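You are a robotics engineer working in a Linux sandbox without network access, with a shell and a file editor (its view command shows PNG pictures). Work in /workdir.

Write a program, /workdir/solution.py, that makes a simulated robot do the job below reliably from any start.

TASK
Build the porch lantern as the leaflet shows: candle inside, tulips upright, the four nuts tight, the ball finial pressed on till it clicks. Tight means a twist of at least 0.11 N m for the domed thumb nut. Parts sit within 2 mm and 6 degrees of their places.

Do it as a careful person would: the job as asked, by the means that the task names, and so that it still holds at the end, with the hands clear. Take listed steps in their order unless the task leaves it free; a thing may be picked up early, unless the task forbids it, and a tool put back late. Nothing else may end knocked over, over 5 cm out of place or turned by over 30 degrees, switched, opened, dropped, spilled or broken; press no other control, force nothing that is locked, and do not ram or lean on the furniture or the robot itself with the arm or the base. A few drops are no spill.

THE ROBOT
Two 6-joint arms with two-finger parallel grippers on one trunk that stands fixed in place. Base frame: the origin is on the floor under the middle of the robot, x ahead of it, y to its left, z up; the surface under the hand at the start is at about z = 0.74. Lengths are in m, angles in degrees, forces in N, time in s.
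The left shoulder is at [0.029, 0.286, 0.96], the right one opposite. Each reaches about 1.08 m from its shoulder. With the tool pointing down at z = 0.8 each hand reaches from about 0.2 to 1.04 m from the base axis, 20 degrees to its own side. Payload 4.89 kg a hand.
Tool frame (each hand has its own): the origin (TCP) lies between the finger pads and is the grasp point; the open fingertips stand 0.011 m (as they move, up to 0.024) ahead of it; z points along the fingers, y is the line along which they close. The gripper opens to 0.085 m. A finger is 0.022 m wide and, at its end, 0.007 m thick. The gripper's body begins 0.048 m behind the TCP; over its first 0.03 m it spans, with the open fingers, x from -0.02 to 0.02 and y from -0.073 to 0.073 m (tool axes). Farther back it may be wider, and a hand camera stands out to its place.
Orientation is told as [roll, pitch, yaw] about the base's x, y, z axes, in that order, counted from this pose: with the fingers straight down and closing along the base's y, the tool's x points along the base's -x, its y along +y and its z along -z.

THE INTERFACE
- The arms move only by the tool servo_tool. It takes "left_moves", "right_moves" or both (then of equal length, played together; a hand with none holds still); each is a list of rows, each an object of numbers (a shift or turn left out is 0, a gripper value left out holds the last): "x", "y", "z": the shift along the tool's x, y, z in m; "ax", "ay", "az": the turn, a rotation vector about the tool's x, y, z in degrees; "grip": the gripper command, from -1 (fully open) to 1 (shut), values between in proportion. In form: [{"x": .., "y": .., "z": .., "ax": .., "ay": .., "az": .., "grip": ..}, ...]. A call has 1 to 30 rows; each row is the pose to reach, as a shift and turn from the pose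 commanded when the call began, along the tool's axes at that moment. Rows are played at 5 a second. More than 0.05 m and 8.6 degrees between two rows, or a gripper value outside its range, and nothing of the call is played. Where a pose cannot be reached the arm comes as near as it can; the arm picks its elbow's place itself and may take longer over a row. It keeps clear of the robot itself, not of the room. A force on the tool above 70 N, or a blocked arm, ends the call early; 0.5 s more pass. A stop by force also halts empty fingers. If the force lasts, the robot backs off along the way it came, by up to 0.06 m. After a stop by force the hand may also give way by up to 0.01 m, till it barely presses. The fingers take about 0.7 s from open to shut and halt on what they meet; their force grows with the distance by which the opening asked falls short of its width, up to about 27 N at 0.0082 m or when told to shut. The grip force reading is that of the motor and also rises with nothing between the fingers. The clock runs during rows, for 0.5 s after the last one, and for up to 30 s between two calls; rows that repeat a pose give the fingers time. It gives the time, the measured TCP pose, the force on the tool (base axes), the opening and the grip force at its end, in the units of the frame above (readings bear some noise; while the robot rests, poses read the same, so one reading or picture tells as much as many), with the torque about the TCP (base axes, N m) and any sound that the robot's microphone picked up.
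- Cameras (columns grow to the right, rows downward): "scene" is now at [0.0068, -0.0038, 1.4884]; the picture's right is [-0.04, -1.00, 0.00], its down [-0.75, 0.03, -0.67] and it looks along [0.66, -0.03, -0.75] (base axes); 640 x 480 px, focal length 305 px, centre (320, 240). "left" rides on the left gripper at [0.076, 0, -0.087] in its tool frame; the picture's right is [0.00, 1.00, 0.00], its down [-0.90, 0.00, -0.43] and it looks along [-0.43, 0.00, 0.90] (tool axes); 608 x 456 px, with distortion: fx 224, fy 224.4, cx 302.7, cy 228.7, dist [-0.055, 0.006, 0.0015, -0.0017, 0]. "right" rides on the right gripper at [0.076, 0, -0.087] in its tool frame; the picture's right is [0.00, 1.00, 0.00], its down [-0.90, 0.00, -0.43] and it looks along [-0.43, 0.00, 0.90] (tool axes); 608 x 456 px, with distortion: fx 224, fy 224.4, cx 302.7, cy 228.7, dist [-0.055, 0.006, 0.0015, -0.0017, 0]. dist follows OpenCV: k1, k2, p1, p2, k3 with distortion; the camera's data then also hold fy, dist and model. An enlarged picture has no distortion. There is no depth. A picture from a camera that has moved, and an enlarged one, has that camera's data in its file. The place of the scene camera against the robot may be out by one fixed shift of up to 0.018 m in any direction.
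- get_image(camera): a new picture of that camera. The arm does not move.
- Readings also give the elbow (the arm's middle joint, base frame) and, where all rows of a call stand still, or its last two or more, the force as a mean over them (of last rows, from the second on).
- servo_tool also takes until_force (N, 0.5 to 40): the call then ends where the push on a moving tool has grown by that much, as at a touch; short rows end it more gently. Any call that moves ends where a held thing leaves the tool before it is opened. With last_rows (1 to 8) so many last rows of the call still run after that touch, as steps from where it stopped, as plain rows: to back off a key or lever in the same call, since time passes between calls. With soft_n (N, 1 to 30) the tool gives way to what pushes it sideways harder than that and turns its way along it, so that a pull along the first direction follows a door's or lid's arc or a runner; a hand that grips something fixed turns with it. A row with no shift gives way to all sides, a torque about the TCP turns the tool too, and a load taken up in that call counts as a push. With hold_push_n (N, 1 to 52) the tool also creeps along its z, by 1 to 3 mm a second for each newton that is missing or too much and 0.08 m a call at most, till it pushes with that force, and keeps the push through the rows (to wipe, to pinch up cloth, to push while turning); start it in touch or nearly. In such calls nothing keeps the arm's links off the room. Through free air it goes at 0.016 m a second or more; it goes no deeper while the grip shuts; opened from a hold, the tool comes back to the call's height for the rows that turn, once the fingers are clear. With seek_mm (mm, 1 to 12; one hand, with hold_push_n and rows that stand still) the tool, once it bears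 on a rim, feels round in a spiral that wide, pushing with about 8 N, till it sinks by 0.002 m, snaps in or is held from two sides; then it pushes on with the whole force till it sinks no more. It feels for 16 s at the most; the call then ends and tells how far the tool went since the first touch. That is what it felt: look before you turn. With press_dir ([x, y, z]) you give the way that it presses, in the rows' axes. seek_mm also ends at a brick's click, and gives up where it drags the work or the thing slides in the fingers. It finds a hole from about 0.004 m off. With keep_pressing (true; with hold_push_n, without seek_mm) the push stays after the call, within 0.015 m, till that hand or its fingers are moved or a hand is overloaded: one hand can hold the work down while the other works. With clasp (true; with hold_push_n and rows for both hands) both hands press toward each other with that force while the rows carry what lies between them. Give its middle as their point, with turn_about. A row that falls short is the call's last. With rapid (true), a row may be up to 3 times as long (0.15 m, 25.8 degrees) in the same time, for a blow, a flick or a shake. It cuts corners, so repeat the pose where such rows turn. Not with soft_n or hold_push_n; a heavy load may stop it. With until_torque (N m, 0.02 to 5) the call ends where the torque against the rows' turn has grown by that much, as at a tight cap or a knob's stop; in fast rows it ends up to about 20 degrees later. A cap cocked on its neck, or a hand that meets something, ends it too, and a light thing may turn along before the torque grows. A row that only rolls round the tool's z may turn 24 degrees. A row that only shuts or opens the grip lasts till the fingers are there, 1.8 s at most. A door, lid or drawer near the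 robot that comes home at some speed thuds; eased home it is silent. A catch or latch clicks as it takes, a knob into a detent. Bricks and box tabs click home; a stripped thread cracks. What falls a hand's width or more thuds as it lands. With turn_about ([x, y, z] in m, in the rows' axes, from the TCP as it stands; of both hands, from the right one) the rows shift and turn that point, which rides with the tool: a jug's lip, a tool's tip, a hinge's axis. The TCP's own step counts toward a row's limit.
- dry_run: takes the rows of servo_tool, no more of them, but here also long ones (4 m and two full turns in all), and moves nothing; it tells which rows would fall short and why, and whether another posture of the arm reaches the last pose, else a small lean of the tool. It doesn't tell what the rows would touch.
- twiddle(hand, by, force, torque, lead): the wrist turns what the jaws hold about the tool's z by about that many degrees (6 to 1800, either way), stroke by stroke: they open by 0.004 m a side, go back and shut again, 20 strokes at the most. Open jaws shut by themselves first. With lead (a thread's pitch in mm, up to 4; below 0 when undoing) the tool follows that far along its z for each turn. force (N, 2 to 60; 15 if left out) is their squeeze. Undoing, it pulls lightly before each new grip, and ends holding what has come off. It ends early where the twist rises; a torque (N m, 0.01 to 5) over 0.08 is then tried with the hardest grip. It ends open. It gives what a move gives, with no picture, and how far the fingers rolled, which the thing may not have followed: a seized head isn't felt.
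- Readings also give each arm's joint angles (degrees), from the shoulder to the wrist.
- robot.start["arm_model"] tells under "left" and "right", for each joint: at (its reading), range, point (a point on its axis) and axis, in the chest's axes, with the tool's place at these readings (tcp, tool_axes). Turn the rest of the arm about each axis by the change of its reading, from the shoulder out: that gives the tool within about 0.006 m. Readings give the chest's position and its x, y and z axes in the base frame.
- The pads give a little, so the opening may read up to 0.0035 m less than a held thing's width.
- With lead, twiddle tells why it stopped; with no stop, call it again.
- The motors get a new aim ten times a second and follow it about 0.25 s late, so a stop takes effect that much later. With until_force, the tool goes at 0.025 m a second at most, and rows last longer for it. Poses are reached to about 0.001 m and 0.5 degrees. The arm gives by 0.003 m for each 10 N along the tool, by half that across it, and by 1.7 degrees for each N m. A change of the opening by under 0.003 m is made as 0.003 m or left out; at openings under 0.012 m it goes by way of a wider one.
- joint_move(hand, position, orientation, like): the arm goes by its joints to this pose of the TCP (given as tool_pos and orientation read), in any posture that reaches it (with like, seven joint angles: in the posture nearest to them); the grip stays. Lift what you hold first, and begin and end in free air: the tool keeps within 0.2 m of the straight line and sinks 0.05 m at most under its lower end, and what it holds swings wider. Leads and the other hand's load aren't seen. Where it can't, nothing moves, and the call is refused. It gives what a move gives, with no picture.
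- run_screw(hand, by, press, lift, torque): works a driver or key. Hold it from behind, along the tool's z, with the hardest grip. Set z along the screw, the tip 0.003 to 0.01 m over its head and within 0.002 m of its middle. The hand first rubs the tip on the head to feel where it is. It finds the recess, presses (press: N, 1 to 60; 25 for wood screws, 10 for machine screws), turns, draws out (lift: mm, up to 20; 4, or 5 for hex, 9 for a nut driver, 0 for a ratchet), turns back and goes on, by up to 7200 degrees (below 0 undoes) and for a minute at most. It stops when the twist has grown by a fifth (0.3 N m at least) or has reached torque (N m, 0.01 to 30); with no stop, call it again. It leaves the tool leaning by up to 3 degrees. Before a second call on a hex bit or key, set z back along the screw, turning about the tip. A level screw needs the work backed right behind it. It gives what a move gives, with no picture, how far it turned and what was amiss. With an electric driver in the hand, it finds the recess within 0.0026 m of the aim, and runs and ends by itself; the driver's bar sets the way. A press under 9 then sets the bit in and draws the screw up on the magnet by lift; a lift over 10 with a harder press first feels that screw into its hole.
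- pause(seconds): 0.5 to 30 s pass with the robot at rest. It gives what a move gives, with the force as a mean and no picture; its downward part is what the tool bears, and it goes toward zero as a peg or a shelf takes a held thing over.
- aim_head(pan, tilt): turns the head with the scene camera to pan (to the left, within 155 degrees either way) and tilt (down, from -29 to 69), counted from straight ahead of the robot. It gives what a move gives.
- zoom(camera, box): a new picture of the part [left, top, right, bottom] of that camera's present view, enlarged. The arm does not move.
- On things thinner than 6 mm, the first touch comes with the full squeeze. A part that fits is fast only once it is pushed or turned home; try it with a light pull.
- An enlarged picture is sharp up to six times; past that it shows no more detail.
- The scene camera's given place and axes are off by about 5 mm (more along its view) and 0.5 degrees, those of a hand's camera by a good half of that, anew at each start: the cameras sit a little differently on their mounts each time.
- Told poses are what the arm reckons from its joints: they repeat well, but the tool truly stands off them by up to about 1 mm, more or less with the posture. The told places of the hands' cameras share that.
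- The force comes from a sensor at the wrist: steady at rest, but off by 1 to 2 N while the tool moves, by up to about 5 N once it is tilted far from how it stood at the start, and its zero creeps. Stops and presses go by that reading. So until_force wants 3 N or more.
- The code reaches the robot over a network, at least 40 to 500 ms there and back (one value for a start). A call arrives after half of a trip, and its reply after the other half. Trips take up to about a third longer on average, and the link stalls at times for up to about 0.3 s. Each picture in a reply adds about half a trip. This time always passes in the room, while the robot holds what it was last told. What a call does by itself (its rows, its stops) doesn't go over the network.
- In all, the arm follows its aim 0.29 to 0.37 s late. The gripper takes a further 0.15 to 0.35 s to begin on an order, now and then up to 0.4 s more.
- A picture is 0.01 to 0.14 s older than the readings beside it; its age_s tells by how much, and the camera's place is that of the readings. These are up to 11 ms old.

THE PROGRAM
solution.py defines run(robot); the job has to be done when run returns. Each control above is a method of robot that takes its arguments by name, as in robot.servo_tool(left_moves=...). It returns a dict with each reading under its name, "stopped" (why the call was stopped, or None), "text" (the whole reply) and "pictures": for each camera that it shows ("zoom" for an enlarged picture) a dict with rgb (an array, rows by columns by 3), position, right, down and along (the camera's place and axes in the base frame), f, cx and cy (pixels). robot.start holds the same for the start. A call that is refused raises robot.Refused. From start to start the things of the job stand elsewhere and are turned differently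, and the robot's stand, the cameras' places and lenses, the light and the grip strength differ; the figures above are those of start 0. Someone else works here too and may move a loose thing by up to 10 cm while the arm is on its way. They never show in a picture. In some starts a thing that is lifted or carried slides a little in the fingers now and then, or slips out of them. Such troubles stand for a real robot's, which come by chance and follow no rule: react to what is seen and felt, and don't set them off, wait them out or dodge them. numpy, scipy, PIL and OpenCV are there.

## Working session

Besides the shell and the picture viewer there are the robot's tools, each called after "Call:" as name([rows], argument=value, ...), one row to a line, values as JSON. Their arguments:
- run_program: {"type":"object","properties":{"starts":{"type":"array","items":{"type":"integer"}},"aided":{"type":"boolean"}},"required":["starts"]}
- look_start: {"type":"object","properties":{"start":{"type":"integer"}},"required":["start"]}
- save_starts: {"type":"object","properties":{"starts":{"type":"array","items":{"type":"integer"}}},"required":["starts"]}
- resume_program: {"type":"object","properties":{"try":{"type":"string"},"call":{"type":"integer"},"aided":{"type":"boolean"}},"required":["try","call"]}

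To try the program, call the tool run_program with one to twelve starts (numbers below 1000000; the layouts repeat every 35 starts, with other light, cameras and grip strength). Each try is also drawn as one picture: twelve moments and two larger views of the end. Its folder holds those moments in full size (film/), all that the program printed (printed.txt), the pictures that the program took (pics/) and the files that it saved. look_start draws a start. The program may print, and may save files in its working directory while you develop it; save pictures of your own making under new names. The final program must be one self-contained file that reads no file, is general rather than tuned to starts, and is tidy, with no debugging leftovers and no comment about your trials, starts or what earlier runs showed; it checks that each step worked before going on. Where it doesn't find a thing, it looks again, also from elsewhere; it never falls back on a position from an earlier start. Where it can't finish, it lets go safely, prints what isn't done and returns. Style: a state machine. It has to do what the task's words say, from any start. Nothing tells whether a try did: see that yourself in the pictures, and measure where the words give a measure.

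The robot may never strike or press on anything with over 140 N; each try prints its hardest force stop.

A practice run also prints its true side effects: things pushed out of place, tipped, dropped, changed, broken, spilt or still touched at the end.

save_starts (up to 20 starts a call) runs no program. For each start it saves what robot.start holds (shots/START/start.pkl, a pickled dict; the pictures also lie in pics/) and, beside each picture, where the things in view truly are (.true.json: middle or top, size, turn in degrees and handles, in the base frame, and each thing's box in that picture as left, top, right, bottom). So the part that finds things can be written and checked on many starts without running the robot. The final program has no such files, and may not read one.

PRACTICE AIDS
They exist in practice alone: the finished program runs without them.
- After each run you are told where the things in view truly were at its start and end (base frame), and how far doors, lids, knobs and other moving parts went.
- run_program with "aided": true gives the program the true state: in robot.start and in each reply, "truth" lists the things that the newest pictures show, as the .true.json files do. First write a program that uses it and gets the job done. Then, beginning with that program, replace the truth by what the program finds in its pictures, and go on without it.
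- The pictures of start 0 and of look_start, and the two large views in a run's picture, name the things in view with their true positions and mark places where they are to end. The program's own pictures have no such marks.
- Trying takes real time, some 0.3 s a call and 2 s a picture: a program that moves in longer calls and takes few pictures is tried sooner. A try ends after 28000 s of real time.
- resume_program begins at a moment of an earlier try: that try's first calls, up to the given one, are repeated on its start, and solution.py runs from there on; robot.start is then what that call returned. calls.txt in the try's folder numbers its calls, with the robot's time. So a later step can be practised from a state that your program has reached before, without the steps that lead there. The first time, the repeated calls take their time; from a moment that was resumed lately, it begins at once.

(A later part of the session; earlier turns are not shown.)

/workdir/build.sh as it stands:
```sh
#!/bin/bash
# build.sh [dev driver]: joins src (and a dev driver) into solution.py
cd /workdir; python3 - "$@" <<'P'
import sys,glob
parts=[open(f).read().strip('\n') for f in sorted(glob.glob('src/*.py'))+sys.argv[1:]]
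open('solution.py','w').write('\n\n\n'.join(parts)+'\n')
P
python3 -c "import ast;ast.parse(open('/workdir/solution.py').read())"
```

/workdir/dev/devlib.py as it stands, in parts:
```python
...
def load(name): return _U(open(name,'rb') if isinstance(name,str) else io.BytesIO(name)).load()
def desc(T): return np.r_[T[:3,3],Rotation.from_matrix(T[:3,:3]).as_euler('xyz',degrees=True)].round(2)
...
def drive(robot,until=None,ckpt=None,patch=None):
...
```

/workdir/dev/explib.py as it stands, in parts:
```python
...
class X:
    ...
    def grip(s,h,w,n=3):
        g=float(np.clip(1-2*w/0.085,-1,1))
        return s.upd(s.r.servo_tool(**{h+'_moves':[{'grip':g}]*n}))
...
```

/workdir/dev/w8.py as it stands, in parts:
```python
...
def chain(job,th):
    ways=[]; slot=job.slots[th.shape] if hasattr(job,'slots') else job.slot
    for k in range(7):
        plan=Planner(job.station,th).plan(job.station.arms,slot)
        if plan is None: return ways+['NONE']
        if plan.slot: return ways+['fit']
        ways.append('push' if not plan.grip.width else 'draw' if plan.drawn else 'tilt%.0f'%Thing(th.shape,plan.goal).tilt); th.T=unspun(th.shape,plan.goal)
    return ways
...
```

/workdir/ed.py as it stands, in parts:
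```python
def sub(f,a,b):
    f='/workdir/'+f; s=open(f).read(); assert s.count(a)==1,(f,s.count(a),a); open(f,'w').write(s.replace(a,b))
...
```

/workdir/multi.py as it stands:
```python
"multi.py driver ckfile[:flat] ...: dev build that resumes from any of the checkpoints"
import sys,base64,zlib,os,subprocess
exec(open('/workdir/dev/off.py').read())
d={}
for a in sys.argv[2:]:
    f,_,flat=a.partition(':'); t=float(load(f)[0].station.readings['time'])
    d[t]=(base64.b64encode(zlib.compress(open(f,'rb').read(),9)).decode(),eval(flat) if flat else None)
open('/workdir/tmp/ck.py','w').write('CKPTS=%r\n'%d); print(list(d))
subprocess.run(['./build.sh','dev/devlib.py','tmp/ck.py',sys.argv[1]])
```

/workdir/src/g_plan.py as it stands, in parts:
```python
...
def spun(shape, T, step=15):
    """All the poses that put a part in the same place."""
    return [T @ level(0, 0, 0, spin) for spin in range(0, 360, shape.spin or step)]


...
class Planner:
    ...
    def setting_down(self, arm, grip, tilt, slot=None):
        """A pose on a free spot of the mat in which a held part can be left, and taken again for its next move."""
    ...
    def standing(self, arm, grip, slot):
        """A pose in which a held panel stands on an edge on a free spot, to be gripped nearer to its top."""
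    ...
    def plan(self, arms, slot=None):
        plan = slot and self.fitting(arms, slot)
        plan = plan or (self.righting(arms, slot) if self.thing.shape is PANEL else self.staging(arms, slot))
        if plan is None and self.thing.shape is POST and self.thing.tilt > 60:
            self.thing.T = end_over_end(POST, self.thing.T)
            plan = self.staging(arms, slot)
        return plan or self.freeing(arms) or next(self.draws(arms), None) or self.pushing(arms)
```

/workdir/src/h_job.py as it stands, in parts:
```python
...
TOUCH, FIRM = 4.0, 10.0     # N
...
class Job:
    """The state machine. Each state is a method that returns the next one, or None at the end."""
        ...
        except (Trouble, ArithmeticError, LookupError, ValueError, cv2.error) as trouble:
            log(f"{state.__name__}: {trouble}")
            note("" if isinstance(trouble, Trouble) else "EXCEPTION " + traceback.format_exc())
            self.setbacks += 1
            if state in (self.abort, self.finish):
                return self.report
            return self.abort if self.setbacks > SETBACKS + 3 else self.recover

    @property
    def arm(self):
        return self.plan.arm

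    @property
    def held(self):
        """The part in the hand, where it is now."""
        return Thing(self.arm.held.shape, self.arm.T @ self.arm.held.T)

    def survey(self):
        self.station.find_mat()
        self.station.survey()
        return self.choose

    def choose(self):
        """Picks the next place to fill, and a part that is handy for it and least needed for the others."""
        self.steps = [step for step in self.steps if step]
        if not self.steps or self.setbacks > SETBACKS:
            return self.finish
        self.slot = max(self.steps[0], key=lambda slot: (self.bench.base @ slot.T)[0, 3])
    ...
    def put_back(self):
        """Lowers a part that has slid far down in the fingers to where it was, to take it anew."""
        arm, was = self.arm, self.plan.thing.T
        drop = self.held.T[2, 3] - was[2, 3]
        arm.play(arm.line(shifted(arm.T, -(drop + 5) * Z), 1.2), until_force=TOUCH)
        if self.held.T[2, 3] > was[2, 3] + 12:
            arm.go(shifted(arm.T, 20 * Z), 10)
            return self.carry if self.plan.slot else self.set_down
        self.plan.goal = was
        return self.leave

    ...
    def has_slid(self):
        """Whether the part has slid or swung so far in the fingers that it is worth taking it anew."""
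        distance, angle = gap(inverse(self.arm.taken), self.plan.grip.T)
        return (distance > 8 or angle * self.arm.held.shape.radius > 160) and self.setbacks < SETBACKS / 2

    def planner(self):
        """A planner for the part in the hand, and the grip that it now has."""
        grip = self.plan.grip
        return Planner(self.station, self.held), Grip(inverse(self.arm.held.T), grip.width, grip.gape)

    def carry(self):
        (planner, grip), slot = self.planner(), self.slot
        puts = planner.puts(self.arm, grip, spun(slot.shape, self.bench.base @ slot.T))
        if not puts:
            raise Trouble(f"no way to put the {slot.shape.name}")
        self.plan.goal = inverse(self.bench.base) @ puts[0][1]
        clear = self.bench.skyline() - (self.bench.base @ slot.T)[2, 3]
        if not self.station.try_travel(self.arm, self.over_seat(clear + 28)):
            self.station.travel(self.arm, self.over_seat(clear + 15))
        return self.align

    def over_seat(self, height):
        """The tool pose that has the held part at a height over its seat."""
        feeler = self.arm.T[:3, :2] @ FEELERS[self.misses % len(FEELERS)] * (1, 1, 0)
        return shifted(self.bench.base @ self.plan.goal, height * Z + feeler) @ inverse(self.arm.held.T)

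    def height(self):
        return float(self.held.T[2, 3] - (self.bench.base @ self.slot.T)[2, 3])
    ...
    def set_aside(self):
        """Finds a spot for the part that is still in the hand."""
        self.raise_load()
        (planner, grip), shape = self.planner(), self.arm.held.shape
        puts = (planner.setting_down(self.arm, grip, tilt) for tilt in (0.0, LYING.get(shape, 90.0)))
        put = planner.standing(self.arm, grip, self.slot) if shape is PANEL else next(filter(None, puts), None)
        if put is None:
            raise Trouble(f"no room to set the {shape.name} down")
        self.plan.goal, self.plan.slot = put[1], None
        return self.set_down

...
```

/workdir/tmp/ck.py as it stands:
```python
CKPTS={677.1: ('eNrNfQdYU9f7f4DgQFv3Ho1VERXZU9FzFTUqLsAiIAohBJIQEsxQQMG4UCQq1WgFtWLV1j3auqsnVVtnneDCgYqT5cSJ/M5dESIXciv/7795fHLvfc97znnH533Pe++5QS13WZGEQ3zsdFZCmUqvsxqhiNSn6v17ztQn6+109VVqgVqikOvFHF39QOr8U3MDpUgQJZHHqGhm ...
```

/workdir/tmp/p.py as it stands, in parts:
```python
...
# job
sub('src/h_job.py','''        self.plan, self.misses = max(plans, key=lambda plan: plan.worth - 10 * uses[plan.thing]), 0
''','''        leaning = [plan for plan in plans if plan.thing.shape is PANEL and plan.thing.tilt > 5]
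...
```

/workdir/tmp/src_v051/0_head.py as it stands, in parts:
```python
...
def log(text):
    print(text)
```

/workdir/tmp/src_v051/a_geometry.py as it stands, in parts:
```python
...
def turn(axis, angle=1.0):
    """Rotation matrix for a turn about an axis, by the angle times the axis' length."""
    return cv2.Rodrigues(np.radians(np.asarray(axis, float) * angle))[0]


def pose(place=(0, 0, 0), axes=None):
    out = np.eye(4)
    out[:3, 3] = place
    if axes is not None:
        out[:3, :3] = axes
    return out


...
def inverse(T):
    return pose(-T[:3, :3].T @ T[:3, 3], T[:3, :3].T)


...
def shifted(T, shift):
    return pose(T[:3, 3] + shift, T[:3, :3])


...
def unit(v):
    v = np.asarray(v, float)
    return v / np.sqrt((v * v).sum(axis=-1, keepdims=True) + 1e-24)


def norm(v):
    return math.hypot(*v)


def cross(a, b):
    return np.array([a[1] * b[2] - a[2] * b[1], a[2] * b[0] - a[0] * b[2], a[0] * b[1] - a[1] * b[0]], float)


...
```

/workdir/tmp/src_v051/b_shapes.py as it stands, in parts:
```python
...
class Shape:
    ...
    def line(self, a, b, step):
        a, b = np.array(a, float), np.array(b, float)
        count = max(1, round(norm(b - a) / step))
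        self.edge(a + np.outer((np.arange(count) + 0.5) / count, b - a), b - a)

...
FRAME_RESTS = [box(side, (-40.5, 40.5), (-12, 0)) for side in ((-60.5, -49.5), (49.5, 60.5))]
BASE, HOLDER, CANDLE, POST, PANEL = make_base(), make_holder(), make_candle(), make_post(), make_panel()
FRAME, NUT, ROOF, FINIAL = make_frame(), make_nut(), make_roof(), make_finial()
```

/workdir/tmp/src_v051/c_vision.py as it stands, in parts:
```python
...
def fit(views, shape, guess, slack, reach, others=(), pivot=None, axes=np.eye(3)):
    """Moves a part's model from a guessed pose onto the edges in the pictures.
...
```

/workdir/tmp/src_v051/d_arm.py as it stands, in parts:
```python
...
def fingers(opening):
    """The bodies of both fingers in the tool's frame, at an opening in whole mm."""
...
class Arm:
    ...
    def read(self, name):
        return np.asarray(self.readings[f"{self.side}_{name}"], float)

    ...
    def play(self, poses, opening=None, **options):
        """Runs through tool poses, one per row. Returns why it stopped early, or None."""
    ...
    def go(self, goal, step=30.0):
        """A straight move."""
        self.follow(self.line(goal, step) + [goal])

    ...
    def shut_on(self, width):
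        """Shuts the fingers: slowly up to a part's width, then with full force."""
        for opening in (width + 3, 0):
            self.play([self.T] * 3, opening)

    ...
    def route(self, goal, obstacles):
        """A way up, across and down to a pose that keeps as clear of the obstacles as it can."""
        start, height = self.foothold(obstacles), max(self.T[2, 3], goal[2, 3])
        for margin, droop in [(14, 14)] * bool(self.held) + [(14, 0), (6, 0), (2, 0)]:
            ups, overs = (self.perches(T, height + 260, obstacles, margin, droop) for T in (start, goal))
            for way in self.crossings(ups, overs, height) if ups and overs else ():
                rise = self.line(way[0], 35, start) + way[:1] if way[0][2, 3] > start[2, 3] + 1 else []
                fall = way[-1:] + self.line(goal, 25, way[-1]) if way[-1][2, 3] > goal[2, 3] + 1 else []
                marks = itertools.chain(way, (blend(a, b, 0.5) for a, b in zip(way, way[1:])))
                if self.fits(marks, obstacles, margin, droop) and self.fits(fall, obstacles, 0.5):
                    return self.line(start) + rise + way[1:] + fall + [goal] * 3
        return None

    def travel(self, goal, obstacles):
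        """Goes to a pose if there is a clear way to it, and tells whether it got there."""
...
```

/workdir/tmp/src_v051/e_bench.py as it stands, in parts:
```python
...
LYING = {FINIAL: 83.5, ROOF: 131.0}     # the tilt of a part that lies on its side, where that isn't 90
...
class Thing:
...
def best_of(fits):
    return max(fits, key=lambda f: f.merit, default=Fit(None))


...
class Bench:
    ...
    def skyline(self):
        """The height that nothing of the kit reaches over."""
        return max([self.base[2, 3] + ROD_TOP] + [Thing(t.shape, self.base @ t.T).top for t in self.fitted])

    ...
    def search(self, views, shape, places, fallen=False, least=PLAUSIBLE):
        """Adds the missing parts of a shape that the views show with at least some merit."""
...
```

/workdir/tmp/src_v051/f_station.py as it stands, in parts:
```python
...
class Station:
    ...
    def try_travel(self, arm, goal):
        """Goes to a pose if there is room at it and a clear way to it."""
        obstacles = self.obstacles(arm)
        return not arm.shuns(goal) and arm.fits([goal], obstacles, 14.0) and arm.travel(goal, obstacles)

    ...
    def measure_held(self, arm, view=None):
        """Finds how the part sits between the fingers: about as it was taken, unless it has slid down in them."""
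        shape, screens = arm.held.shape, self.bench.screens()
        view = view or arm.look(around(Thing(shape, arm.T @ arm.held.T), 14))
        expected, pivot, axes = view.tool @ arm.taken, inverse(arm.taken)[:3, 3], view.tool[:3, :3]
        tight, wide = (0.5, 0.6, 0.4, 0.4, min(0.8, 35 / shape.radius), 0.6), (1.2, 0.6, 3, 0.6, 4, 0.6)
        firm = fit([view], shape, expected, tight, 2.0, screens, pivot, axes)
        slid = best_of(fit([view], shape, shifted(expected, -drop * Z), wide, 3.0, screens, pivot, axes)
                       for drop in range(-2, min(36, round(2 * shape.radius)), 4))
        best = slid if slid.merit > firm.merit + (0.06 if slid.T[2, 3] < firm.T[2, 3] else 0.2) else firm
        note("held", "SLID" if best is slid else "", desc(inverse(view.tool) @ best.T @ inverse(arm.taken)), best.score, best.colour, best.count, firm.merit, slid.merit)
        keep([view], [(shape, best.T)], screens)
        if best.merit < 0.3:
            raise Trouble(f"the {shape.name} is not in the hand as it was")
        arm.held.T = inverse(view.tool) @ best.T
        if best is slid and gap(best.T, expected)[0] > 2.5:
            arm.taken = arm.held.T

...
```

View /workdir/tmp/m52.png

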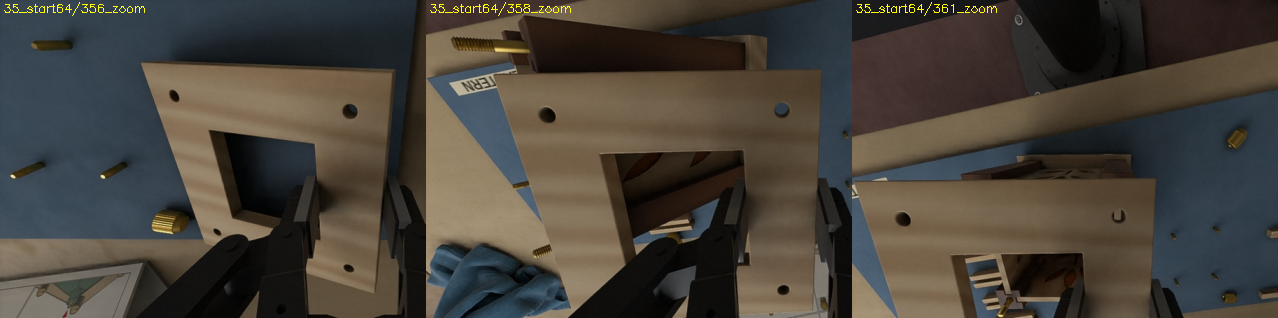

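```bash
cd /workdir; cat > dev/q3.py <<'E'
exec(open("/workdir/dev/off.py").read())
view,items,others=load('/workdir/runs/035_start64/k097.pkl')
job=load('/workdir/runs/035_start64/ck0316_align.pkl')[0]; arm=job.arm
print(desc(arm.taken), desc(view.tool), arm.opening)
expected, pivot, axes = view.tool @ arm.taken, inverse(arm.taken)[:3, 3], view.tool[:3, :3]
import time
for ang in (-10,0,8,12,16,20,24,32):
    T=view.tool@pose((0,0,0),turn(X,-ang))@arm.taken
    t=time.time()
    f=fit([view],FRAME,T,(2,1.5,3,5,4,1),4.0,others,pivot,axes)
    print(ang,desc(inverse(view.tool)@f.T@inverse(arm.taken)),'%.2f'%f.merit,'bottom drop %.0f'%(Thing(FRAME,expected).bottom-Thing(FRAME,f.T).bottom),'%.2fs'%(time.time()-t))
E
timeout 100 python3 -u dev/q3.py; sed -n '/^def fit(/,/^def [a-z_]*(/p' src/c_vision.py; grep -n -A12 "^def make_frame" src/b_shapes.py; sed -n '/    def free_spots/,/^    def [a-z_]*(/p' src/e_bench.py; grep -n "FRAME" src/e_bench.py
```

```text
[   0.05  -49.38   17.74 -179.9     0.1    90.08] [ 519.8   354.3   808.2  -179.97   -0.35 -179.95] 35.5
-10 [ 1.32  1.25  1.8  10.28 -0.47  1.06] 0.31 bottom drop 4 0.03s
0 [ 0.95 -0.55  2.26  1.57 -0.62  0.86] 0.40 bottom drop 2 0.02s
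8 [ 0.25 -1.9   4.3  -8.06 -2.02  0.8 ] 0.42 bottom drop 22 0.02s
12 [ -0.37  -3.69   3.54 -16.6   -0.46  -0.01] 0.84 bottom drop 36 0.02s
16 [ -0.36  -3.67   3.5  -16.55  -0.38  -0.04] 0.92 bottom drop 36 0.02s
20 [ -0.6   -4.16   4.14 -22.35  -1.12  -0.34] 0.50 bottom drop 47 0.02s
24 [  0.22  -4.37  -0.41 -24.56  -1.58  -0.66] 0.48 bottom drop 47 0.02s
32 [  0.09   0.5   -1.34 -33.92  -2.66  -0.08] 0.36 bottom drop 63 0.02s
def fit(views, shape, guess, slack, reach, others=(), pivot=None, axes=np.eye(3)):
    """Moves a part's model from a guessed pose onto the edges in the pictures.

    slack: how far the guess may be off along (mm) and about (degrees) the given axes.
    reach: how far (mm) to look for edges at first. pivot: the point of the part that slack is about.
    """
    T, edges = guess.copy(), []
    pivot = shape.middle if pivot is None else pivot
    frame = np.kron(np.eye(2), axes)
    stiffness = frame @ np.diag(1 / np.asarray(slack, float) ** 2) @ frame.T
    reaches = [reach]
    while reaches[-1] > 1.0:
        reaches.append(reaches[-1] * 0.5)
    for reach in reaches:
        edges = [e for e in (find_edges(v, shape, T, reach * 1.5, others) for v in views) if e]
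        if not edges:
            return Fit(guess)
        for share in (0.7, 0.6, 0.5, 0.4, 0.35):
            centre = apply(T, pivot)
            off = np.r_[centre - apply(guess, pivot), rotvec(T[:3, :3] @ guess[:3, :3].T)]
            A, b = stiffness.copy(), -stiffness @ off
            if not shape.spin:
                A[3:, 3:] += 1e4 * np.outer(T[:3, 2], T[:3, 2])
            for e in edges:
                width = max(1.0, share * reach * e.scale)
                miss, weight = e.pull(T, width)
                J = e.slopes(T, centre)
                weight = weight / max(1.5, 0.5 * e.scale, width) ** 2
                A += J.T @ (J * weight[:, None])
                b += J.T @ (weight * miss)
            T = nudged(T, np.linalg.solve(A, b), centre)
    support = np.concatenate([e.support(T) for e in edges])
    return Fit(T, float(support.mean()), len(support), colour_share(views, shape, T, others))


def look_up(view, image, places, points, layers=None):
155:def make_frame():
156-    s = Shape("frame", "wood", 90)
157-    s.loop(rectangle(66.85, 66.85, FRAME_THICKNESS), 5)
158-    s.loop(rectangle(32, 32, FRAME_THICKNESS), 5)
159-    s.loop(rectangle(67, 67, 0), 10)
160-    s.loop(rectangle(32, 32, 0), 10)
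161-    for rod in RODS:
162-        s.ring(3.2, FRAME_THICKNESS, 10, rod)
163-    for side in ((32, 67), (-67, -32)):
164-        s.solids += [box(side, (-67, 67), (0, FRAME_THICKNESS)), box((-67, 67), side, (0, FRAME_THICKNESS))]
165-    return s
166-
167-
    def free_spots(self, thing, tilt):
        """Spots on the mat with room round them for a part with the given tilt, the handiest first."""
        radius = np.linalg.norm(apply(resting(thing.shape, tilt, 0), thing.shape.corners)[:, :2], axis=1).max()
        spots = self.everywhere(15, -30 - radius / 2)
        room = self.room_at(spots, thing, False) - radius
        worth = np.where(room > 4, np.minimum(room, 55) - 0.03 * np.linalg.norm(spots - thing.middle, axis=1), -np.inf)
        out = []
        while len(out) < 16 and worth.max() > -np.inf:
            out.append(spots[np.argmax(worth)])
            worth[np.linalg.norm(spots - out[-1], axis=1) < 50] = -np.inf
        return out

    def missing(self, shape):
4:KIT = {FRAME: 1, PANEL: 4, POST: 4, ROOF: 1, CANDLE: 1, HOLDER: 1, FINIAL: 1, NUT: 4}
6:STANDS = {POST: POST_PEG, PANEL: PANEL_RACK, FRAME: FRAME_RESTS}
72:    lifts = (0, 12) if shape is FRAME else (0,)
81:    elif fallen and shape is FRAME:
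185:        ledges = [(self.base, PLATE)] + [(t.T, FRAME_THICKNESS) for t in self.loose if t.shape is FRAME]
276:        height, most = thing.bottom - self.floor(thing.middle), 16 if shape is FRAME else 11
297:            out.append((landed(axes, top + 12 * (shape is FRAME and thing.bottom > top + 6)), slack))
388:            self.fixtures.append((STANDS[shape], along_mat if shape is FRAME else T))
```

```bash
cd /workdir && python3 - <<'E'
from ed import sub
sub('src/d_arm.py','''    @property
    def clicked(self):''','''    @property
    def lever(self):
        """The level way from the fingers to the middle of the held part."""
        return self.T[:3, :3] @ self.held.middle * (1, 1, 0)

    @property
    def droop(self):
        """How much lower the held part may come to hang, by sliding or by swinging down in the fingers."""
        return max(SLIDE, 1.2 * norm(self.lever))

    @property
    def clicked(self):''')
sub('src/d_arm.py','''        for margin, droop in [(14, 14)] * bool(self.held) + [(14, 0), (6, 0), (2, 0)]:
''','''        droops = dict.fromkeys((self.droop, SLIDE, 0) if self.held else (0,))
        for margin, droop in [(14, droop) for droop in droops] + [(6, 0), (2, 0)]:
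''')
sub('src/f_station.py','''        """Finds how the part sits between the fingers: about as it was taken, unless it has slid down in them."""''',
'''        """Finds how the part sits between the fingers: about as it was taken, unless it has slid or swung down."""''')
sub('src/f_station.py','''        slid = best_of(fit([view], shape, shifted(expected, -drop * Z), wide, 3.0, screens, pivot, axes)
                       for drop in range(-2, min(36, round(2 * shape.radius)), 4))
''','''        guesses = [(shifted(expected, -drop * Z), wide) for drop in range(-2, min(36, round(2 * shape.radius)), 4)]
        for angle in range(-16, 33, 4) if norm(arm.lever) > 30 else ():
            swung = view.tool @ pose((0, 0, 0), turn(unit(cross(Z, arm.lever)) @ axes, angle)) @ arm.taken
            guesses.append((swung, (2, 1.5, 3, 5, 4, 1)))
        slid = best_of(fit([view], shape, T, slack, 3.0, screens, pivot, axes) for T, slack in guesses)
''')
sub('src/h_job.py','''        """Lowers a part that has slid far down in the fingers to where it was, to take it anew."""
        arm, was = self.arm, self.plan.thing.T
        drop = self.held.T[2, 3] - was[2, 3]
        arm.play(arm.line(shifted(arm.T, -(drop + 5) * Z), 1.2), until_force=TOUCH)
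''','''        """Lowers a part that has slid or swung far down in the fingers to where it was, to take it anew."""
        arm, was = self.arm, self.plan.thing.T
        if arm.held.shape is FRAME:
            arm.play(arm.line(was @ self.plan.grip.T, 1.2), until_force=FIRM)
        else:
            arm.play(arm.line(shifted(arm.T, (was[2, 3] - 5 - self.held.T[2, 3]) * Z), 1.2), until_force=TOUCH)
''')
sub('src/h_job.py','''        clear = self.bench.skyline() - (self.bench.base @ slot.T)[2, 3]
        if not self.station.try_travel(self.arm, self.over_seat(clear + 28)):
            self.station.travel(self.arm, self.over_seat(clear + 15))
        return self.align
''','''        clear = self.bench.skyline() - (self.bench.base @ slot.T)[2, 3]
        if slot.shape is FRAME and any(station.try_travel(arm, self.over_seat(clear + arm.droop + more))
                                       for more in (15, -10)):
            station.measure_held(arm)
            if self.has_slid():
                return self.set_aside
            arm.go(self.over_seat(clear + 28), 20)
        elif not station.try_travel(arm, self.over_seat(clear + 28)):
            station.travel(arm, self.over_seat(clear + 15))
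        return self.align
''')
sub('src/h_job.py','''        (planner, grip), slot = self.planner(), self.slot
        puts = planner.puts(self.arm, grip, spun(slot.shape, self.bench.base @ slot.T))
''','''        """Brings the part over its seat; the frame, which can swing down in the fingers, comes in high."""
        (planner, grip), station, arm, slot = self.planner(), self.station, self.arm, self.slot
        puts = planner.puts(arm, grip, spun(slot.shape, self.bench.base @ slot.T))
''')
sub('src/h_job.py','''        puts = (planner.setting_down(self.arm, grip, tilt) for tilt in (0.0, LYING.get(shape, 90.0)))
        put = planner.standing(self.arm, grip, self.slot) if shape is PANEL else next(filter(None, puts), None)
''','''        puts = (planner.setting_down(self.arm, grip, tilt) for tilt in (0.0, LYING.get(shape, 90.0)))
        if shape is FRAME:
            rests = [shifted(T, 12 * Z) for solids, T in self.bench.fixtures if solids is FRAME_RESTS]
            puts = itertools.chain(planner.puts(self.arm, grip, rests), puts)
        put = planner.standing(self.arm, grip, self.slot) if shape is PANEL else next(filter(None, puts), None)
''')
E
sed -n 1,12p src/d_arm.py; sed -n 378,392p src/e_bench.py; grep -n -A8 "^def unspun" src/*.py; grep -n "def radius" -A4 src/b_shapes.py
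```

```text
# ---------------------------------------------------------------- the arms

class Trouble(Exception):
    """A step did not work out; the state machine recovers and tries again."""


DOWN = np.diag([-1.0, 1.0, -1.0])
WIDE = 85.0
DETOURS = np.random.default_rng(0).normal(0, (20, 18, 22, 22, 15, 0), (50, 6))     # offsets of the joints


def upright(yaw):
                    and not self.is_other_kind(views, shape, best):
                self.add(shape, best.T)
                note("found a", shape.name, self.loose[-1].middle.round(1), "tilt", self.loose[-1].tilt, "merit", best.merit)
                keep(views if fallen else [], [(shape, best.T)], self.screens(self.loose[-1]))

    def add(self, shape, T):
        thing = Thing(shape, T)
        self.loose.append(thing)
        if not self.surveyed and shape in STANDS:
            along_mat = pose(T[:3, 3], self.mat[:3, :3])
            self.fixtures.append((STANDS[shape], along_mat if shape is FRAME else T))
        return thing

    def lose(self, thing):
        if thing in self.loose:
src/e_bench.py:145:def unspun(shape, T):
src/e_bench.py-146-    """A round part's pose with its y axis level."""
src/e_bench.py-147-    if shape.spin or abs(T[2, 2]) > 0.9999:
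src/e_bench.py-148-        return T
src/e_bench.py-149-    across = unit(np.cross(Z, T[:3, 2]))
src/e_bench.py-150-    return pose(T[:3, 3], np.column_stack([np.cross(across, T[:3, 2]), across, T[:3, 2]]))
src/e_bench.py-151-
src/e_bench.py-152-
src/e_bench.py-153-class Bench:
89:    def radius(self):
90-        return float(np.linalg.norm(self.corners - self.middle, axis=1).max())
91-
92-
93-MAT_HALF, MAT_THICKNESS = (154.5, 380.0), 8.0
```

```bash
cd /workdir && python3 - <<'E'
from ed import sub
sub('src/d_arm.py','''WIDE = 85.0
''','''WIDE = 85.0
SLIDE = 14.0        # how far a carried part is allowed for sliding down in the fingers
''')
sub('src/d_arm.py','# how far a carried part is allowed for sliding down in the fingers','# room left under a carried part, for it to slide down in the fingers')
sub('src/h_job.py','''            rests = [shifted(T, 12 * Z) for solids, T in self.bench.fixtures if solids is FRAME_RESTS]
            puts = itertools.chain(planner.puts(self.arm, grip, rests), puts)
''','''            rests = [P for solids, T in self.bench.fixtures if solids == FRAME_RESTS for P in spun(FRAME, T)]
            puts = itertools.chain(planner.puts(self.arm, grip, rests), puts)
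''')
E
grep -n -B1 -A12 "^class Solid" src/*.py | head -30; grep -n "is PANEL_RACK\|is FRAME_RESTS\|is POST_PEG" src/*.py dev/devlib.py; grep -n -A22 "def drive" dev/devlib.py; grep -n "persistent" -A5 dev/devlib.py | head -30
```

```text
src/a_geometry.py-101-
src/a_geometry.py:102:class Solid:
src/a_geometry.py-103-    """A convex body."""
src/a_geometry.py-104-
src/a_geometry.py-105-    def __init__(self, corners):
src/a_geometry.py-106-        self.corners = np.asarray(corners, float)
src/a_geometry.py-107-        planes = ConvexHull(self.corners).equations
src/a_geometry.py-108-        self.planes = planes[np.unique(planes.round(5), axis=0, return_index=True)[1]]
src/a_geometry.py-109-
src/a_geometry.py-110-    def distance(self, points):
src/a_geometry.py-111-        """Distance of points from the body: exact over its faces, too small near its edges."""
src/a_geometry.py-112-        return (points @ self.planes[:, :3].T + self.planes[:, 3]).max(axis=-1)
src/a_geometry.py-113-
src/a_geometry.py-114-    def hides(self, points, eye, grow):
56:def drive(robot,until=None,ckpt=None,patch=None):
57-    robot=Counting(robot); _ROBOT[0]=robot
58-    if ckpt:
59-        job,name,robot.n,_N[0]=load(zlib.decompress(base64.b64decode(ckpt))); state=getattr(job,name)
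60-        if patch: patch(job)
61-    else: job=Job(robot); state=job.survey
62-    while state:
63-        note(f'[{robot.n} t={job.station.readings["time"]:.0f} k{_N[0]}] {state.__name__}',job.slot.shape.name if job.slot else '',job.plan.arm.side if job.plan else '',lead='')
64-        if state.__name__ in('choose','align','insert','tighten','run_down','press','set_down','recover'): 
65-            job.station.readings.pop('pictures',None); job.station.readings.pop('truth',None)
66-            dump((job,state.__name__,robot.n,_N[0]),f'ck{robot.n:04d}_{state.__name__}.pkl',False)
67-        if until and until(job,state): break
68-        try: state=job.advance(state) if hasattr(job,'advance') else state()
69-        except Trouble as e: log(f'TROUBLE {e}'); break
70-    return job
71-def revive(robot):
72-    robot=Counting(robot); _ROBOT[0]=robot
73-    job,name,robot.n,_N[0]=load(zlib.decompress(base64.b64decode(CKPT))); return job
5:    def persistent_id(self,o):
6-        if isinstance(o,Shape) and _SH.get(o.name) is o: return ('shape',o.name)
7-        if isinstance(o,list) and o and isinstance(o[0],Solid):
8-            for k,v in STANDS.items():
9-                if v is o: return ('stand',k.name)
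10-        if o is _ROBOT[0] and o is not None: return ('robot',)
--
15:    def persistent_load(self,p):
16-        if p[0]=='shape': return _SH[p[1]]
17-        if p[0]=='stand': return STANDS[_SH[p[1]]]
18-        if p[0]=='robot': return _ROBOT[0]
19-        if p[0]=='cls': return globals()[p[1]]
20-        if p[0]=='img': return cv2.imdecode(np.frombuffer(p[1],np.uint8),1) if isinstance(p[1],bytes) else np.zeros(p[1],np.uint8)
```

```bash
cd /workdir && sed -i 's/solids == FRAME_RESTS/solids is FRAME_RESTS/' src/h_job.py && cat > dev/s5.py <<'E'
"""resumes before the last panel; rolls the frame in the fingers: once seen at the lift, once only after the carry"""
_lift=Job.lift; _ST={'n':0}
def lift(self):
    arm=self.arm
    if arm.held.shape is FRAME and _ST['n']<2:
        _ST['n']+=1; start=arm.T; axis=unit(cross(Z,arm.lever)); c=start[:3,3]-11*Z
        R=turn(axis,-17); tilted=pose(c+R@(start[:3,3]-c)+2*Z,R@start[:3,:3])
        arm.play([arm.T]*3,46); arm.go(tilted,3); arm.shut_on(37); print('ROLLED',arm.opening)
        arm.go(shifted(start,30*Z),3); print('after',arm.opening)
        if _ST['n']==2: return self.carry
        self.station.measure_held(arm)
        return self.put_back if self.has_slid() else self.carry
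    return _lift(self)
Job.lift=lift
def run(robot):
    t=robot.start['time']; key=min(CKPTS,key=lambda k:abs(k-t)); ck,_=CKPTS[key]
    def patch(job): job.setbacks=0
    job=drive(robot,ckpt=ck,patch=patch,until=lambda job,state:job.setbacks>7 or job.hunts>0 or job.slot.shape is NUT)
E
python3 multi.py dev/s5.py runs/042_start7/ck0285_choose.pkl
```

```text
[677.1]
```

Call:
resume_program(try="042_start7", call=285, aided=true)

```text
start 7: the program ran to its end; ended at 726 s after 22 calls; force stops 0; side effects: none; picture: runs/053_start7/film.png
truly, at the start (base frame, m): lantern base middle [0.682, 0.003, 0.828], turned 19.0 degrees; candle holder middle [0.634, -0.334, 0.758], turned -59.0 degrees; battery candle middle [0.519, -0.227, 0.78], turned 94.0 degrees; grooved corner post middle [0.648, 0.141, 0.809], turned -91.0 degrees; tulip panel middle [0.619, -0.139, 0.807], turned -91.0 degrees; grooved corner post middle [0.728, 0.14, 0.809], turned -91.0 degrees; tulip panel middle [0.664, -0.139, 0.807], turned -91.0 degrees; grooved corner post middle [0.649, 0.201, 0.809], turned -1.0 degrees; tulip panel middle [0.709, -0.14, 0.807], turned -91.0 degrees; grooved corner post middle [0.729, 0.2, 0.809], turned -1.0 degrees; tulip panel middle [0.754, -0.141, 0.807], turned -91.0 degrees; lantern top frame middle [0.726, 0.315, 0.766], turned -91.0 degrees; lantern roof middle [0.814, -0.278, 0.778], turned -39.0 degrees; domed thumb nut middle [0.768, 0.126, 0.756], turned 22.0 degrees; domed thumb nut middle [0.525, 0.225, 0.756], turned 71.0 degrees; domed thumb nut middle [0.537, 0.101, 0.756], turned -120.0 degrees
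truly, at the end (base frame, m): lantern base middle [0.681, 0.004, 0.828], turned 17.0 degrees; candle holder middle [0.68, 0.004, 0.776], turned -37.0 degrees; battery candle middle [0.681, 0.005, 0.801], turned 101.0 degrees; grooved corner post middle [0.714, 0.067, 0.827], turned -163.0 degrees; tulip panel middle [0.728, 0.019, 0.828], turned -72.0 degrees; grooved corner post middle [0.618, 0.037, 0.827], turned -73.0 degrees; tulip panel middle [0.696, -0.043, 0.828], turned 17.0 degrees; grooved corner post middle [0.743, -0.029, 0.827], turned 107.0 degrees; tulip panel middle [0.667, 0.052, 0.828], turned -163.0 degrees; grooved corner post middle [0.648, -0.059, 0.827], turned 18.0 degrees; tulip panel middle [0.633, -0.01, 0.828], turned -73.0 degrees; lantern top frame middle [0.726, 0.315, 0.766], turned -91.0 degrees; lantern roof middle [0.814, -0.278, 0.778], turned -38.0 degrees; domed thumb nut middle [0.768, 0.126, 0.756], turned 22.0 degrees; domed thumb nut middle [0.525, 0.225, 0.756], turned 71.0 degrees; domed thumb nut middle [0.537, 0.101, 0.756], turned -120.0 degrees
the lantern is built
```

```bash
cd /workdir && n=$(grep -n "locate frame" runs/053_start7/log.txt | head -1 | cut -d: -f1); sed -n "$n,\$p" runs/053_start7/log.txt | grep -v "verify\|tulip\|\. free\|\. plan" | cut -c1-130
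```

```text
sed: -e expression #1, char 1: unknown command: ','
```

```bash
cd /workdir && sed -i 's/def patch(job): job.setbacks=0/def patch(job): job.setbacks=0; job.steps+=leaflet_order()[4:5]/' dev/s5.py && python3 multi.py dev/s5.py runs/042_start7/ck0285_choose.pkl
```

```text
[677.1]
```

Call:
resume_program(try="042_start7", call=285, aided=true)

```text
start 7: the program ran to its end; ended at 873 s after 87 calls; force stops 0; side effects: none; picture: runs/054_start7/film.png
truly, at the start (base frame, m): lantern base middle [0.682, 0.003, 0.828], turned 19.0 degrees; candle holder middle [0.634, -0.334, 0.758], turned -59.0 degrees; battery candle middle [0.519, -0.227, 0.78], turned 94.0 degrees; grooved corner post middle [0.648, 0.141, 0.809], turned -91.0 degrees; tulip panel middle [0.619, -0.139, 0.807], turned -91.0 degrees; grooved corner post middle [0.728, 0.14, 0.809], turned -91.0 degrees; tulip panel middle [0.664, -0.139, 0.807], turned -91.0 degrees; grooved corner post middle [0.649, 0.201, 0.809], turned -1.0 degrees; tulip panel middle [0.709, -0.14, 0.807], turned -91.0 degrees; grooved corner post middle [0.729, 0.2, 0.809], turned -1.0 degrees; tulip panel middle [0.754, -0.141, 0.807], turned -91.0 degrees; lantern top frame middle [0.726, 0.315, 0.766], turned -91.0 degrees; lantern roof middle [0.814, -0.278, 0.778], turned -39.0 degrees; domed thumb nut middle [0.768, 0.126, 0.756], turned 22.0 degrees; domed thumb nut middle [0.525, 0.225, 0.756], turned 71.0 degrees; domed thumb nut middle [0.537, 0.101, 0.756], turned -120.0 degrees
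truly, at the end (base frame, m): lantern base middle [0.681, 0.004, 0.828], turned 18.0 degrees; battery candle middle [0.681, 0.004, 0.801], turned 101.0 degrees; grooved corner post middle [0.714, 0.067, 0.827], turned -162.0 degrees; tulip panel middle [0.729, 0.019, 0.828], turned -72.0 degrees; grooved corner post middle [0.618, 0.036, 0.827], turned -72.0 degrees; tulip panel middle [0.696, -0.043, 0.828], turned 17.0 degrees; grooved corner post middle [0.744, -0.029, 0.827], turned 108.0 degrees; tulip panel middle [0.667, 0.052, 0.828], turned -162.0 degrees; grooved corner post middle [0.648, -0.059, 0.827], turned 18.0 degrees; tulip panel middle [0.633, -0.011, 0.828], turned -72.0 degrees; lantern top frame middle [0.68, 0.004, 0.892], turned -72.0 degrees; lantern roof middle [0.814, -0.278, 0.778], turned -38.0 degrees; domed thumb nut middle [0.768, 0.126, 0.756], turned 22.0 degrees; domed thumb nut middle [0.525, 0.225, 0.756], turned 71.0 degrees; domed thumb nut middle [0.537, 0.101, 0.756], turned -120.0 degrees; domed thumb nut middle [0.52, 0.282, 0.756], turned 97.0 degrees
ROLLED 36.0
after 36.0
ROLLED 36.0
after 36.0
the lantern is built
```

```bash
cd /workdir && n=$(grep -n "locate frame" runs/054_start7/log.txt | head -1 | cut -d: -f1); sed -n "$n,\$p" runs/054_start7/log.txt | grep -v "verify\|tulip\|\. free\|\. plan" | cut -c1-130
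```

```text
 [304 t=717 k102] locate frame left
  . measure frame [726.12 314.27 760.76   0.02   0.02  -0.85] 0.87 0.98 231
 [307 t=729 k103] approach frame left
  . measure frame [726.14 314.4  760.81   0.02   0.07  -0.88] 0.88 0.99 426
 [310 t=737 k104] grasp frame left
  . grasp 21.8 34.7 35 [-0.3  0.2 -0.5] [ 0.02  0.32 -0.74 -0.08 -0.27  0.02]
 [315 t=747 k104] lift frame left
  . held SLID [  0.03  -3.4    2.74 -16.74  -0.06  -0.  ] 0.94 0.99 165 0.34 0.94
 [321 t=757 k105] put_back frame left
 [322 t=764 k105] leave frame left
 [324 t=767 k105] choose frame left
 [324 t=767 k105] locate frame left
  . measure frame [725.57 314.18 760.76   0.02   0.    -0.69] 0.88 0.98 231
 [326 t=773 k106] approach frame left
  . measure frame [725.75 314.31 760.77   0.05   0.11  -0.74] 0.85 0.99 426
 [328 t=779 k107] grasp frame left
  . grasp 21.5 34.7 35 [-0.6  0.  -0.6] [-0.68 -0.48 -0.45  0.05 -0.11  0.16]
 [332 t=788 k107] lift frame left
 [337 t=797 k107] carry frame left
  . held SLID [  0.04  -4.07   3.35 -16.81  -0.1    0.03] 0.9 0.92 166 0.32 0.9
 [339 t=802 k108] set_aside frame left
 [340 t=804 k108] set_down frame left
  . held  [-0.06 -0.1   0.09 -0.    0.01  0.01] 0.9 0.97 165 0.9 0.91
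  . down 11.55 [-0.4 -0.2  0.5]
 [345 t=816 k109] leave frame left
 [347 t=820 k109] choose frame left
 [347 t=820 k109] locate frame left
  . measure frame [725.42 314.58 760.85  -0.01   0.01  -0.74] 0.84 0.98 231
 [349 t=826 k110] approach frame left
  . measure frame [725.58 314.53 760.81   0.02   0.1   -0.77] 0.86 0.99 426
 [351 t=832 k111] grasp frame left
  . grasp 21.8 34.7 35 [-1.1 -0.2  0.8] [-0.63  0.09 -0.44  0.02 -0.2  -0.07]
 [356 t=842 k111] lift frame left
  . held  [-0.37 -0.05  0.04 -0.04 -0.01 -0.03] 0.86 0.99 143 0.86 0.88
 [358 t=844 k112] carry frame left
  . held  [-0.42 -0.1   0.08 -0.03 -0.06 -0.04] 0.83 0.94 143 0.83 0.84
 [361 t=852 k113] align frame left
  . held  [-0.39 -0.07  0.08 -0.01 -0.07 -0.05] 0.86 0.94 143 0.86 0.87
  . lantern [-1.05  0.2  -0.    0.    0.01  0.2 ] 0.82 0.7 436
  . align 1.18 0.33 28.3
 [365 t=857 k116] insert frame left
  . lower False 7.83 [-0.3  0.2 -1.7] [-0.02 -0.09  0.05]
  . lower False -0.39 [-1.7  0.1  5.5] [ 0.08 -0.07  0.04]
 [367 t=862 k116] release frame left
 [369 t=866 k116] check frame left
  . lantern [-0.22  0.07  0.   -0.    0.    0.01] 0.66 0.5 114
  . fitted frame [ 0.08 -0.21 -0.47  0.06  0.07 -0.25] 0.89 0.98 183 0.89 0.89
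# fitted a frame
 [370 t=866 k118] choose frame left
 [370 t=866 k118] finish frame left
 [372 t=873 k118] report frame left
# the lantern is built
```

```bash
cd /workdir && python3 - <<'E'
import glob,re,collections
tr=collections.Counter(); ex={}; big=[]; low=[]; n=0
for f in sorted(glob.glob('runs/0[345]*_start*/log.txt')):
    if f[5:8] not in('032','035','039','041','052'): continue
    n+=1; st=('','')
    for l in open(f):
        m=re.match(r' \[(\d+) t=\d+ k\d+\] (\w+) (\w*)',l)
        if m: st=m.groups()[1:]; call=m[1]; continue
        tag=f[5:8]+'_'+f.split('start')[1].split('/')[0]+'@'+call
        if l.startswith('# ') and not re.match(r'# (fitted|the nut stands|the lantern is built|the finial has)',l):
            k=st[1]+' '+re.sub(r'\d+|left|right','',l[2:62]).strip(); tr[k]+=1; ex.setdefault(k,[]).append(tag)
        elif l.startswith('  . lantern'):
            v=[float(x) for x in re.search(r'\[(.*?)\]',l).group(1).split()]
            if max(abs(v[0]),abs(v[1]))>3 or abs(v[5])>3: big.append((tag,*st,[round(x) for x in (v[0],v[1],v[5])]))
        elif l.startswith('  . held'):
            w=l.split(']')[1].split()
            if max(float(w[3]),float(w[4]))<0.5: low.append((tag,*st,w[3],w[4]))
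        elif re.match(r'  \. (FELL|CUT|met)',l): k=st[0]+' '+st[1]+l[3:8]; tr[k]+=1; ex.setdefault(k,[]).append(tag)
print(n)
for k,c in sorted(tr.items()): print(c,k,*ex[k][-2:])
print('BIG',collections.Counter((b[1],b[2]) for b in big)); print([b for b in big if b[2] not in('nut','frame')][:12])
print('LOW',low[:20])
E
```

```text
50
1  finish: no clear way for the  arm 041_156@19
1  not done: holder, candle, post, post, post, post, panel, pan 041_156@19
16  survey: no clear way for the  arm 041_156@19 041_156@19
2 approach finial FELL 041_150@660 041_150@668
1 candle approach: the candle is not where it was 039_82@106
1 candle locate: the candle is not where it was 032_113@90
2 finial approach: no clear way for the  arm 041_150@660 041_150@668
12 finial choose: no way to take a finial 035_60@630 035_60@634
1 finial grasp: the fingers missed the finial 052_236@575
2 finial lift: the  arm stopped in row  ( hand): the held 032_110@553 035_29@577
1 finial not done: finial 035_60@635
1 finial set_down: the  arm stopped in row  ( hand): the 032_16@569
1 finial set_down: the  arm stopped in row  ( hand): the hel 039_95@704
1 finial the finial is gone from its place 052_236@579
1 finish  FELL 041_156@19
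4 frame align: the lantern is not where it was 052_234@308 052_234@314
2 frame set_aside: no room to set the frame down 052_234@310 052_234@316
1 frame the finial is gone from its place 052_234@317
1 grasp holder met  052_236@52
3 grasp nut met  035_31@396 035_31@553
3 holder approach: the holder is not where it was 052_212@48 052_221@51
5 nut approach: the nut is not where it was 039_90@384 041_158@315
2 nut carry: the  arm stopped in row  ( hand): the hel 032_122@560 039_95@613
2 nut carry: the  arm stopped in row  ( hand): the held 039_119@352 039_119@495
2 nut carry: the  arm stopped in row  ( hand): the held t 035_31@486 035_66@351
2 nut grasp: the fingers missed the nut 052_228@353 052_233@439
3 nut lift: the  arm stopped in row  ( hand): the held 032_122@600 035_66@490
4 nut lift: the  arm stopped in row  ( hand): the held th 041_159@373 052_234@396
4 nut locate: the nut is not where it was 032_122@582 032_16@424
4 nut set_down: the  arm stopped in row  ( hand): the 039_142@364 052_233@669
6 nut set_down: the  arm stopped in row  ( hand): the he 039_95@559 039_95@578
2 nut set_down: the  arm stopped in row  ( hand): the hel 032_105@388 052_232@367
1 nut the finial is gone from its place 039_95@528
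2 nut the nut is gone from its place 052_228@358 052_233@443
13 panel approach: the panel is not where it was 039_101@446 039_101@455
1 panel carry: the  arm stopped in row  ( hand): the held 052_233@322
1 panel lift: the  arm stopped in row  ( hand): the held 052_233@349
1 panel set_down: the  arm stopped in row  ( hand): the h 052_233@367
2 panel the nut is gone from its place 039_101@301 039_101@332
1 roof carry: the  arm stopped in row  ( hand): the hel 041_150@575
2 roof carry: the  arm stopped in row  ( hand): the held 041_150@592 052_232@572
1 roof choose: no way to take a finial 035_60@585
1 roof locate: the roof is not where it was 032_110@516
52 survey  FELL 041_156@19 041_156@19
BIG Counter({('check', 'nut'): 7, ('retry', 'frame'): 3, ('align', 'post'): 1, ('align', 'frame'): 1})
[('039_101@196', 'align', 'post', [1, -3, 0])]
LOW [('035_64@313', 'lift', 'frame', '0.37', '0.4')]
```

```bash
cd /workdir && awk '/^ \[31[0-9] /{p=1} /^ \[41[0-9] /{p=0} p' runs/052_start233/log.txt | grep -v "verify\|tulip\|\. free\|lantern \[\|^  \. $\|choose\|recover" | cut -c1-135 | head -72
```

```text
 [311 t=795 k94] check panel right
  . fitted panel [ 0.04 -0.    0.32  0.21 -0.04  0.06] 0.96 1.0 52 0.96 0.95
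# fitted a panel
 [312 t=795 k96] locate panel right
  . measure panel [505.64 -99.94 748.64  -0.03  -0.    89.94] 0.93 0.86 98
 [314 t=801 k97] approach panel right
  . plan fit [  0.     0.   104.43 180.     0.   180.  ] [ 505.58  -99.95  853.06 -179.97    0.    -90.06] 13.61
  . measure panel [505.43 -99.88 748.93  -0.08   0.01  89.86] 0.85 0.93 167
 [316 t=806 k98] grasp panel right
  . grasp 22.3 5.0 5.2 [-0.7  0.4  0.2] [ 0.04 -0.11 -0.04  0.02  0.18 -0.24]
 [320 t=817 k98] lift panel right
  . held  [-0.09 -0.17  0.   -0.04 -0.05 -0.15] 0.66 1.0 39 0.66 0.7
 [322 t=818 k99] carry panel right
# carry: the right arm stopped in row 7 (right hand): the held thing left the tool; the commanded pose is now the measured one
 [323 t=822 k99] hunt panel 
  . found a panel [464.2 -69.7 768.7] tilt 90.17 merit 0.79
 [327 t=832 k103] locate panel right
  . measure panel [ 517.28  -91.72  767.72   90.13    0.29 -112.39] 0.75 0.78 91
 [330 t=871 k104] approach panel right
  . plan stage [-53.23  11.28  29.   148.   -90.     0.  ] [ 510.7   -31.5   779.2  -122.29    0.13  157.61] -86.22
  . measure panel [ 517.3   -91.61  767.46   90.09   -0.04 -112.36] 0.74 0.85 180
 [333 t=882 k105] grasp panel right
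  . pinched 9.6 [ 0.9 -1.6 -0.4]
  . grasp 9.7 5.3 5.2 [ 1.2 -1.3 -1.9] [ -0.24 -42.15  -9.98  -0.14  -0.1    0.06]
 [338 t=896 k105] lift panel right
  . held SLID [-0.09  0.38  4.13  0.29 -1.99 -0.15] 0.87 0.97 25 0.72 0.87
 [340 t=897 k106] set_down panel right
  . held  [ 0.08 -0.24 -0.05  0.03  0.04  0.19] 0.95 0.97 25 0.95 0.95
  . down 0.1 [0.3 0.2 1.1]
 [344 t=908 k107] leave panel right
 [344 t=908 k107] regrip panel right
  . measure panel [ 456.57 -242.12  792.15  -95.03   89.93   56.4 ] 0.9 0.95 62
 [349 t=919 k108] lift panel right
# lift: the right arm stopped in row 4 (right hand): the held thing left the tool; the commanded pose is now the measured one
 [352 t=926 k108] hunt panel 
  . found a panel [ 391.1 -205.   792.2] tilt 90.0 merit 0.89
 [356 t=936 k110] locate panel right
  . measure panel [ 441.58 -233.65  792.15 -100.47   89.97   49.98] 0.96 0.94 97
 [359 t=970 k111] approach panel right
  . plan stage [-45.16   0.   120.1  180.   -22.    -0.  ] [ 337.08 -174.43  837.3   179.92   68.01  150.37] -84.53
  . measure panel [ 441.69 -233.64  792.23  -52.84   89.95   97.72] 0.92 0.97 162
 [361 t=978 k112] grasp panel right
  . grasp 22.0 5.0 5.2 [ 3.6 -2.  -3.7] [ 0.34 -0.38  0.62  0.11  0.07  0.32]
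 [365 t=988 k112] lift panel right
  . held  [-0.25 -0.39  0.09 -0.04 -0.25  0.25] 0.86 0.98 52 0.86 0.93
 [367 t=990 k113] set_down panel right
# set_down: the right arm stopped in row 6 (right hand): the held thing left the tool; the commanded pose is now the measured one
 [368 t=993 k113] hunt panel 
  . found a panel [ 392.  -203.8  792.2] tilt 90.0 merit 0.86
 [372 t=1004 k115] locate panel right
  . measure panel [ 442.33 -232.44  792.18 -106.04   89.97   44.39] 0.96 0.95 97
 [375 t=1033 k116] approach panel right
  . plan stage [-45.16   0.   120.1  180.   -22.    -0.  ] [ 337.84 -173.19  837.32  179.92   68.01  150.36] -84.53
  . measure panel [ 442.55 -232.4   792.27  -32.97   89.95  117.7 ] 0.9 0.98 163
 [378 t=1042 k117] grasp panel right
  . grasp 22.3 5.0 5.2 [ 3.6 -1.9 -3.7] [ 0.21  0.14  0.31 -0.31 -0.14 -0.03]
 [382 t=1053 k117] lift panel right
  . held  [-0.21  0.17  0.09 -0.02 -0.23  0.07] 0.87 0.98 52 0.87 0.92
 [384 t=1055 k118] set_down panel right
  . held  [-0.16  0.13  0.02 -0.02 -0.11  0.11] 0.92 1.0 52 0.92 0.93
  . down -0.34 [-0.2  0.3  1.1]
 [388 t=1068 k119] leave panel right
 [388 t=1068 k119] regrip panel right
  . measure panel [ 367.35 -237.8   748.65   -0.01    0.    179.76] 0.94 0.94 39
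 [393 t=1076 k120] lift panel right
  . held  [-0.06  0.03  0.06 -0.06 -0.12 -0.01] 0.91 0.94 39 0.91 0.96
 [395 t=1079 k121] carry panel right
 [396 t=1086 k121] align panel right
  . held  [ 0.02 -0.02 -0.   -0.03 -0.03  0.08] 0.92 1.0 39 0.92 0.93
  . align 0.05 0.14 47.21
 [403 t=1095 k124] insert panel right
  . lower False 104.61 [-0.1 -0.3  0.6] [ 0.04 -0.04 -0.02]
```

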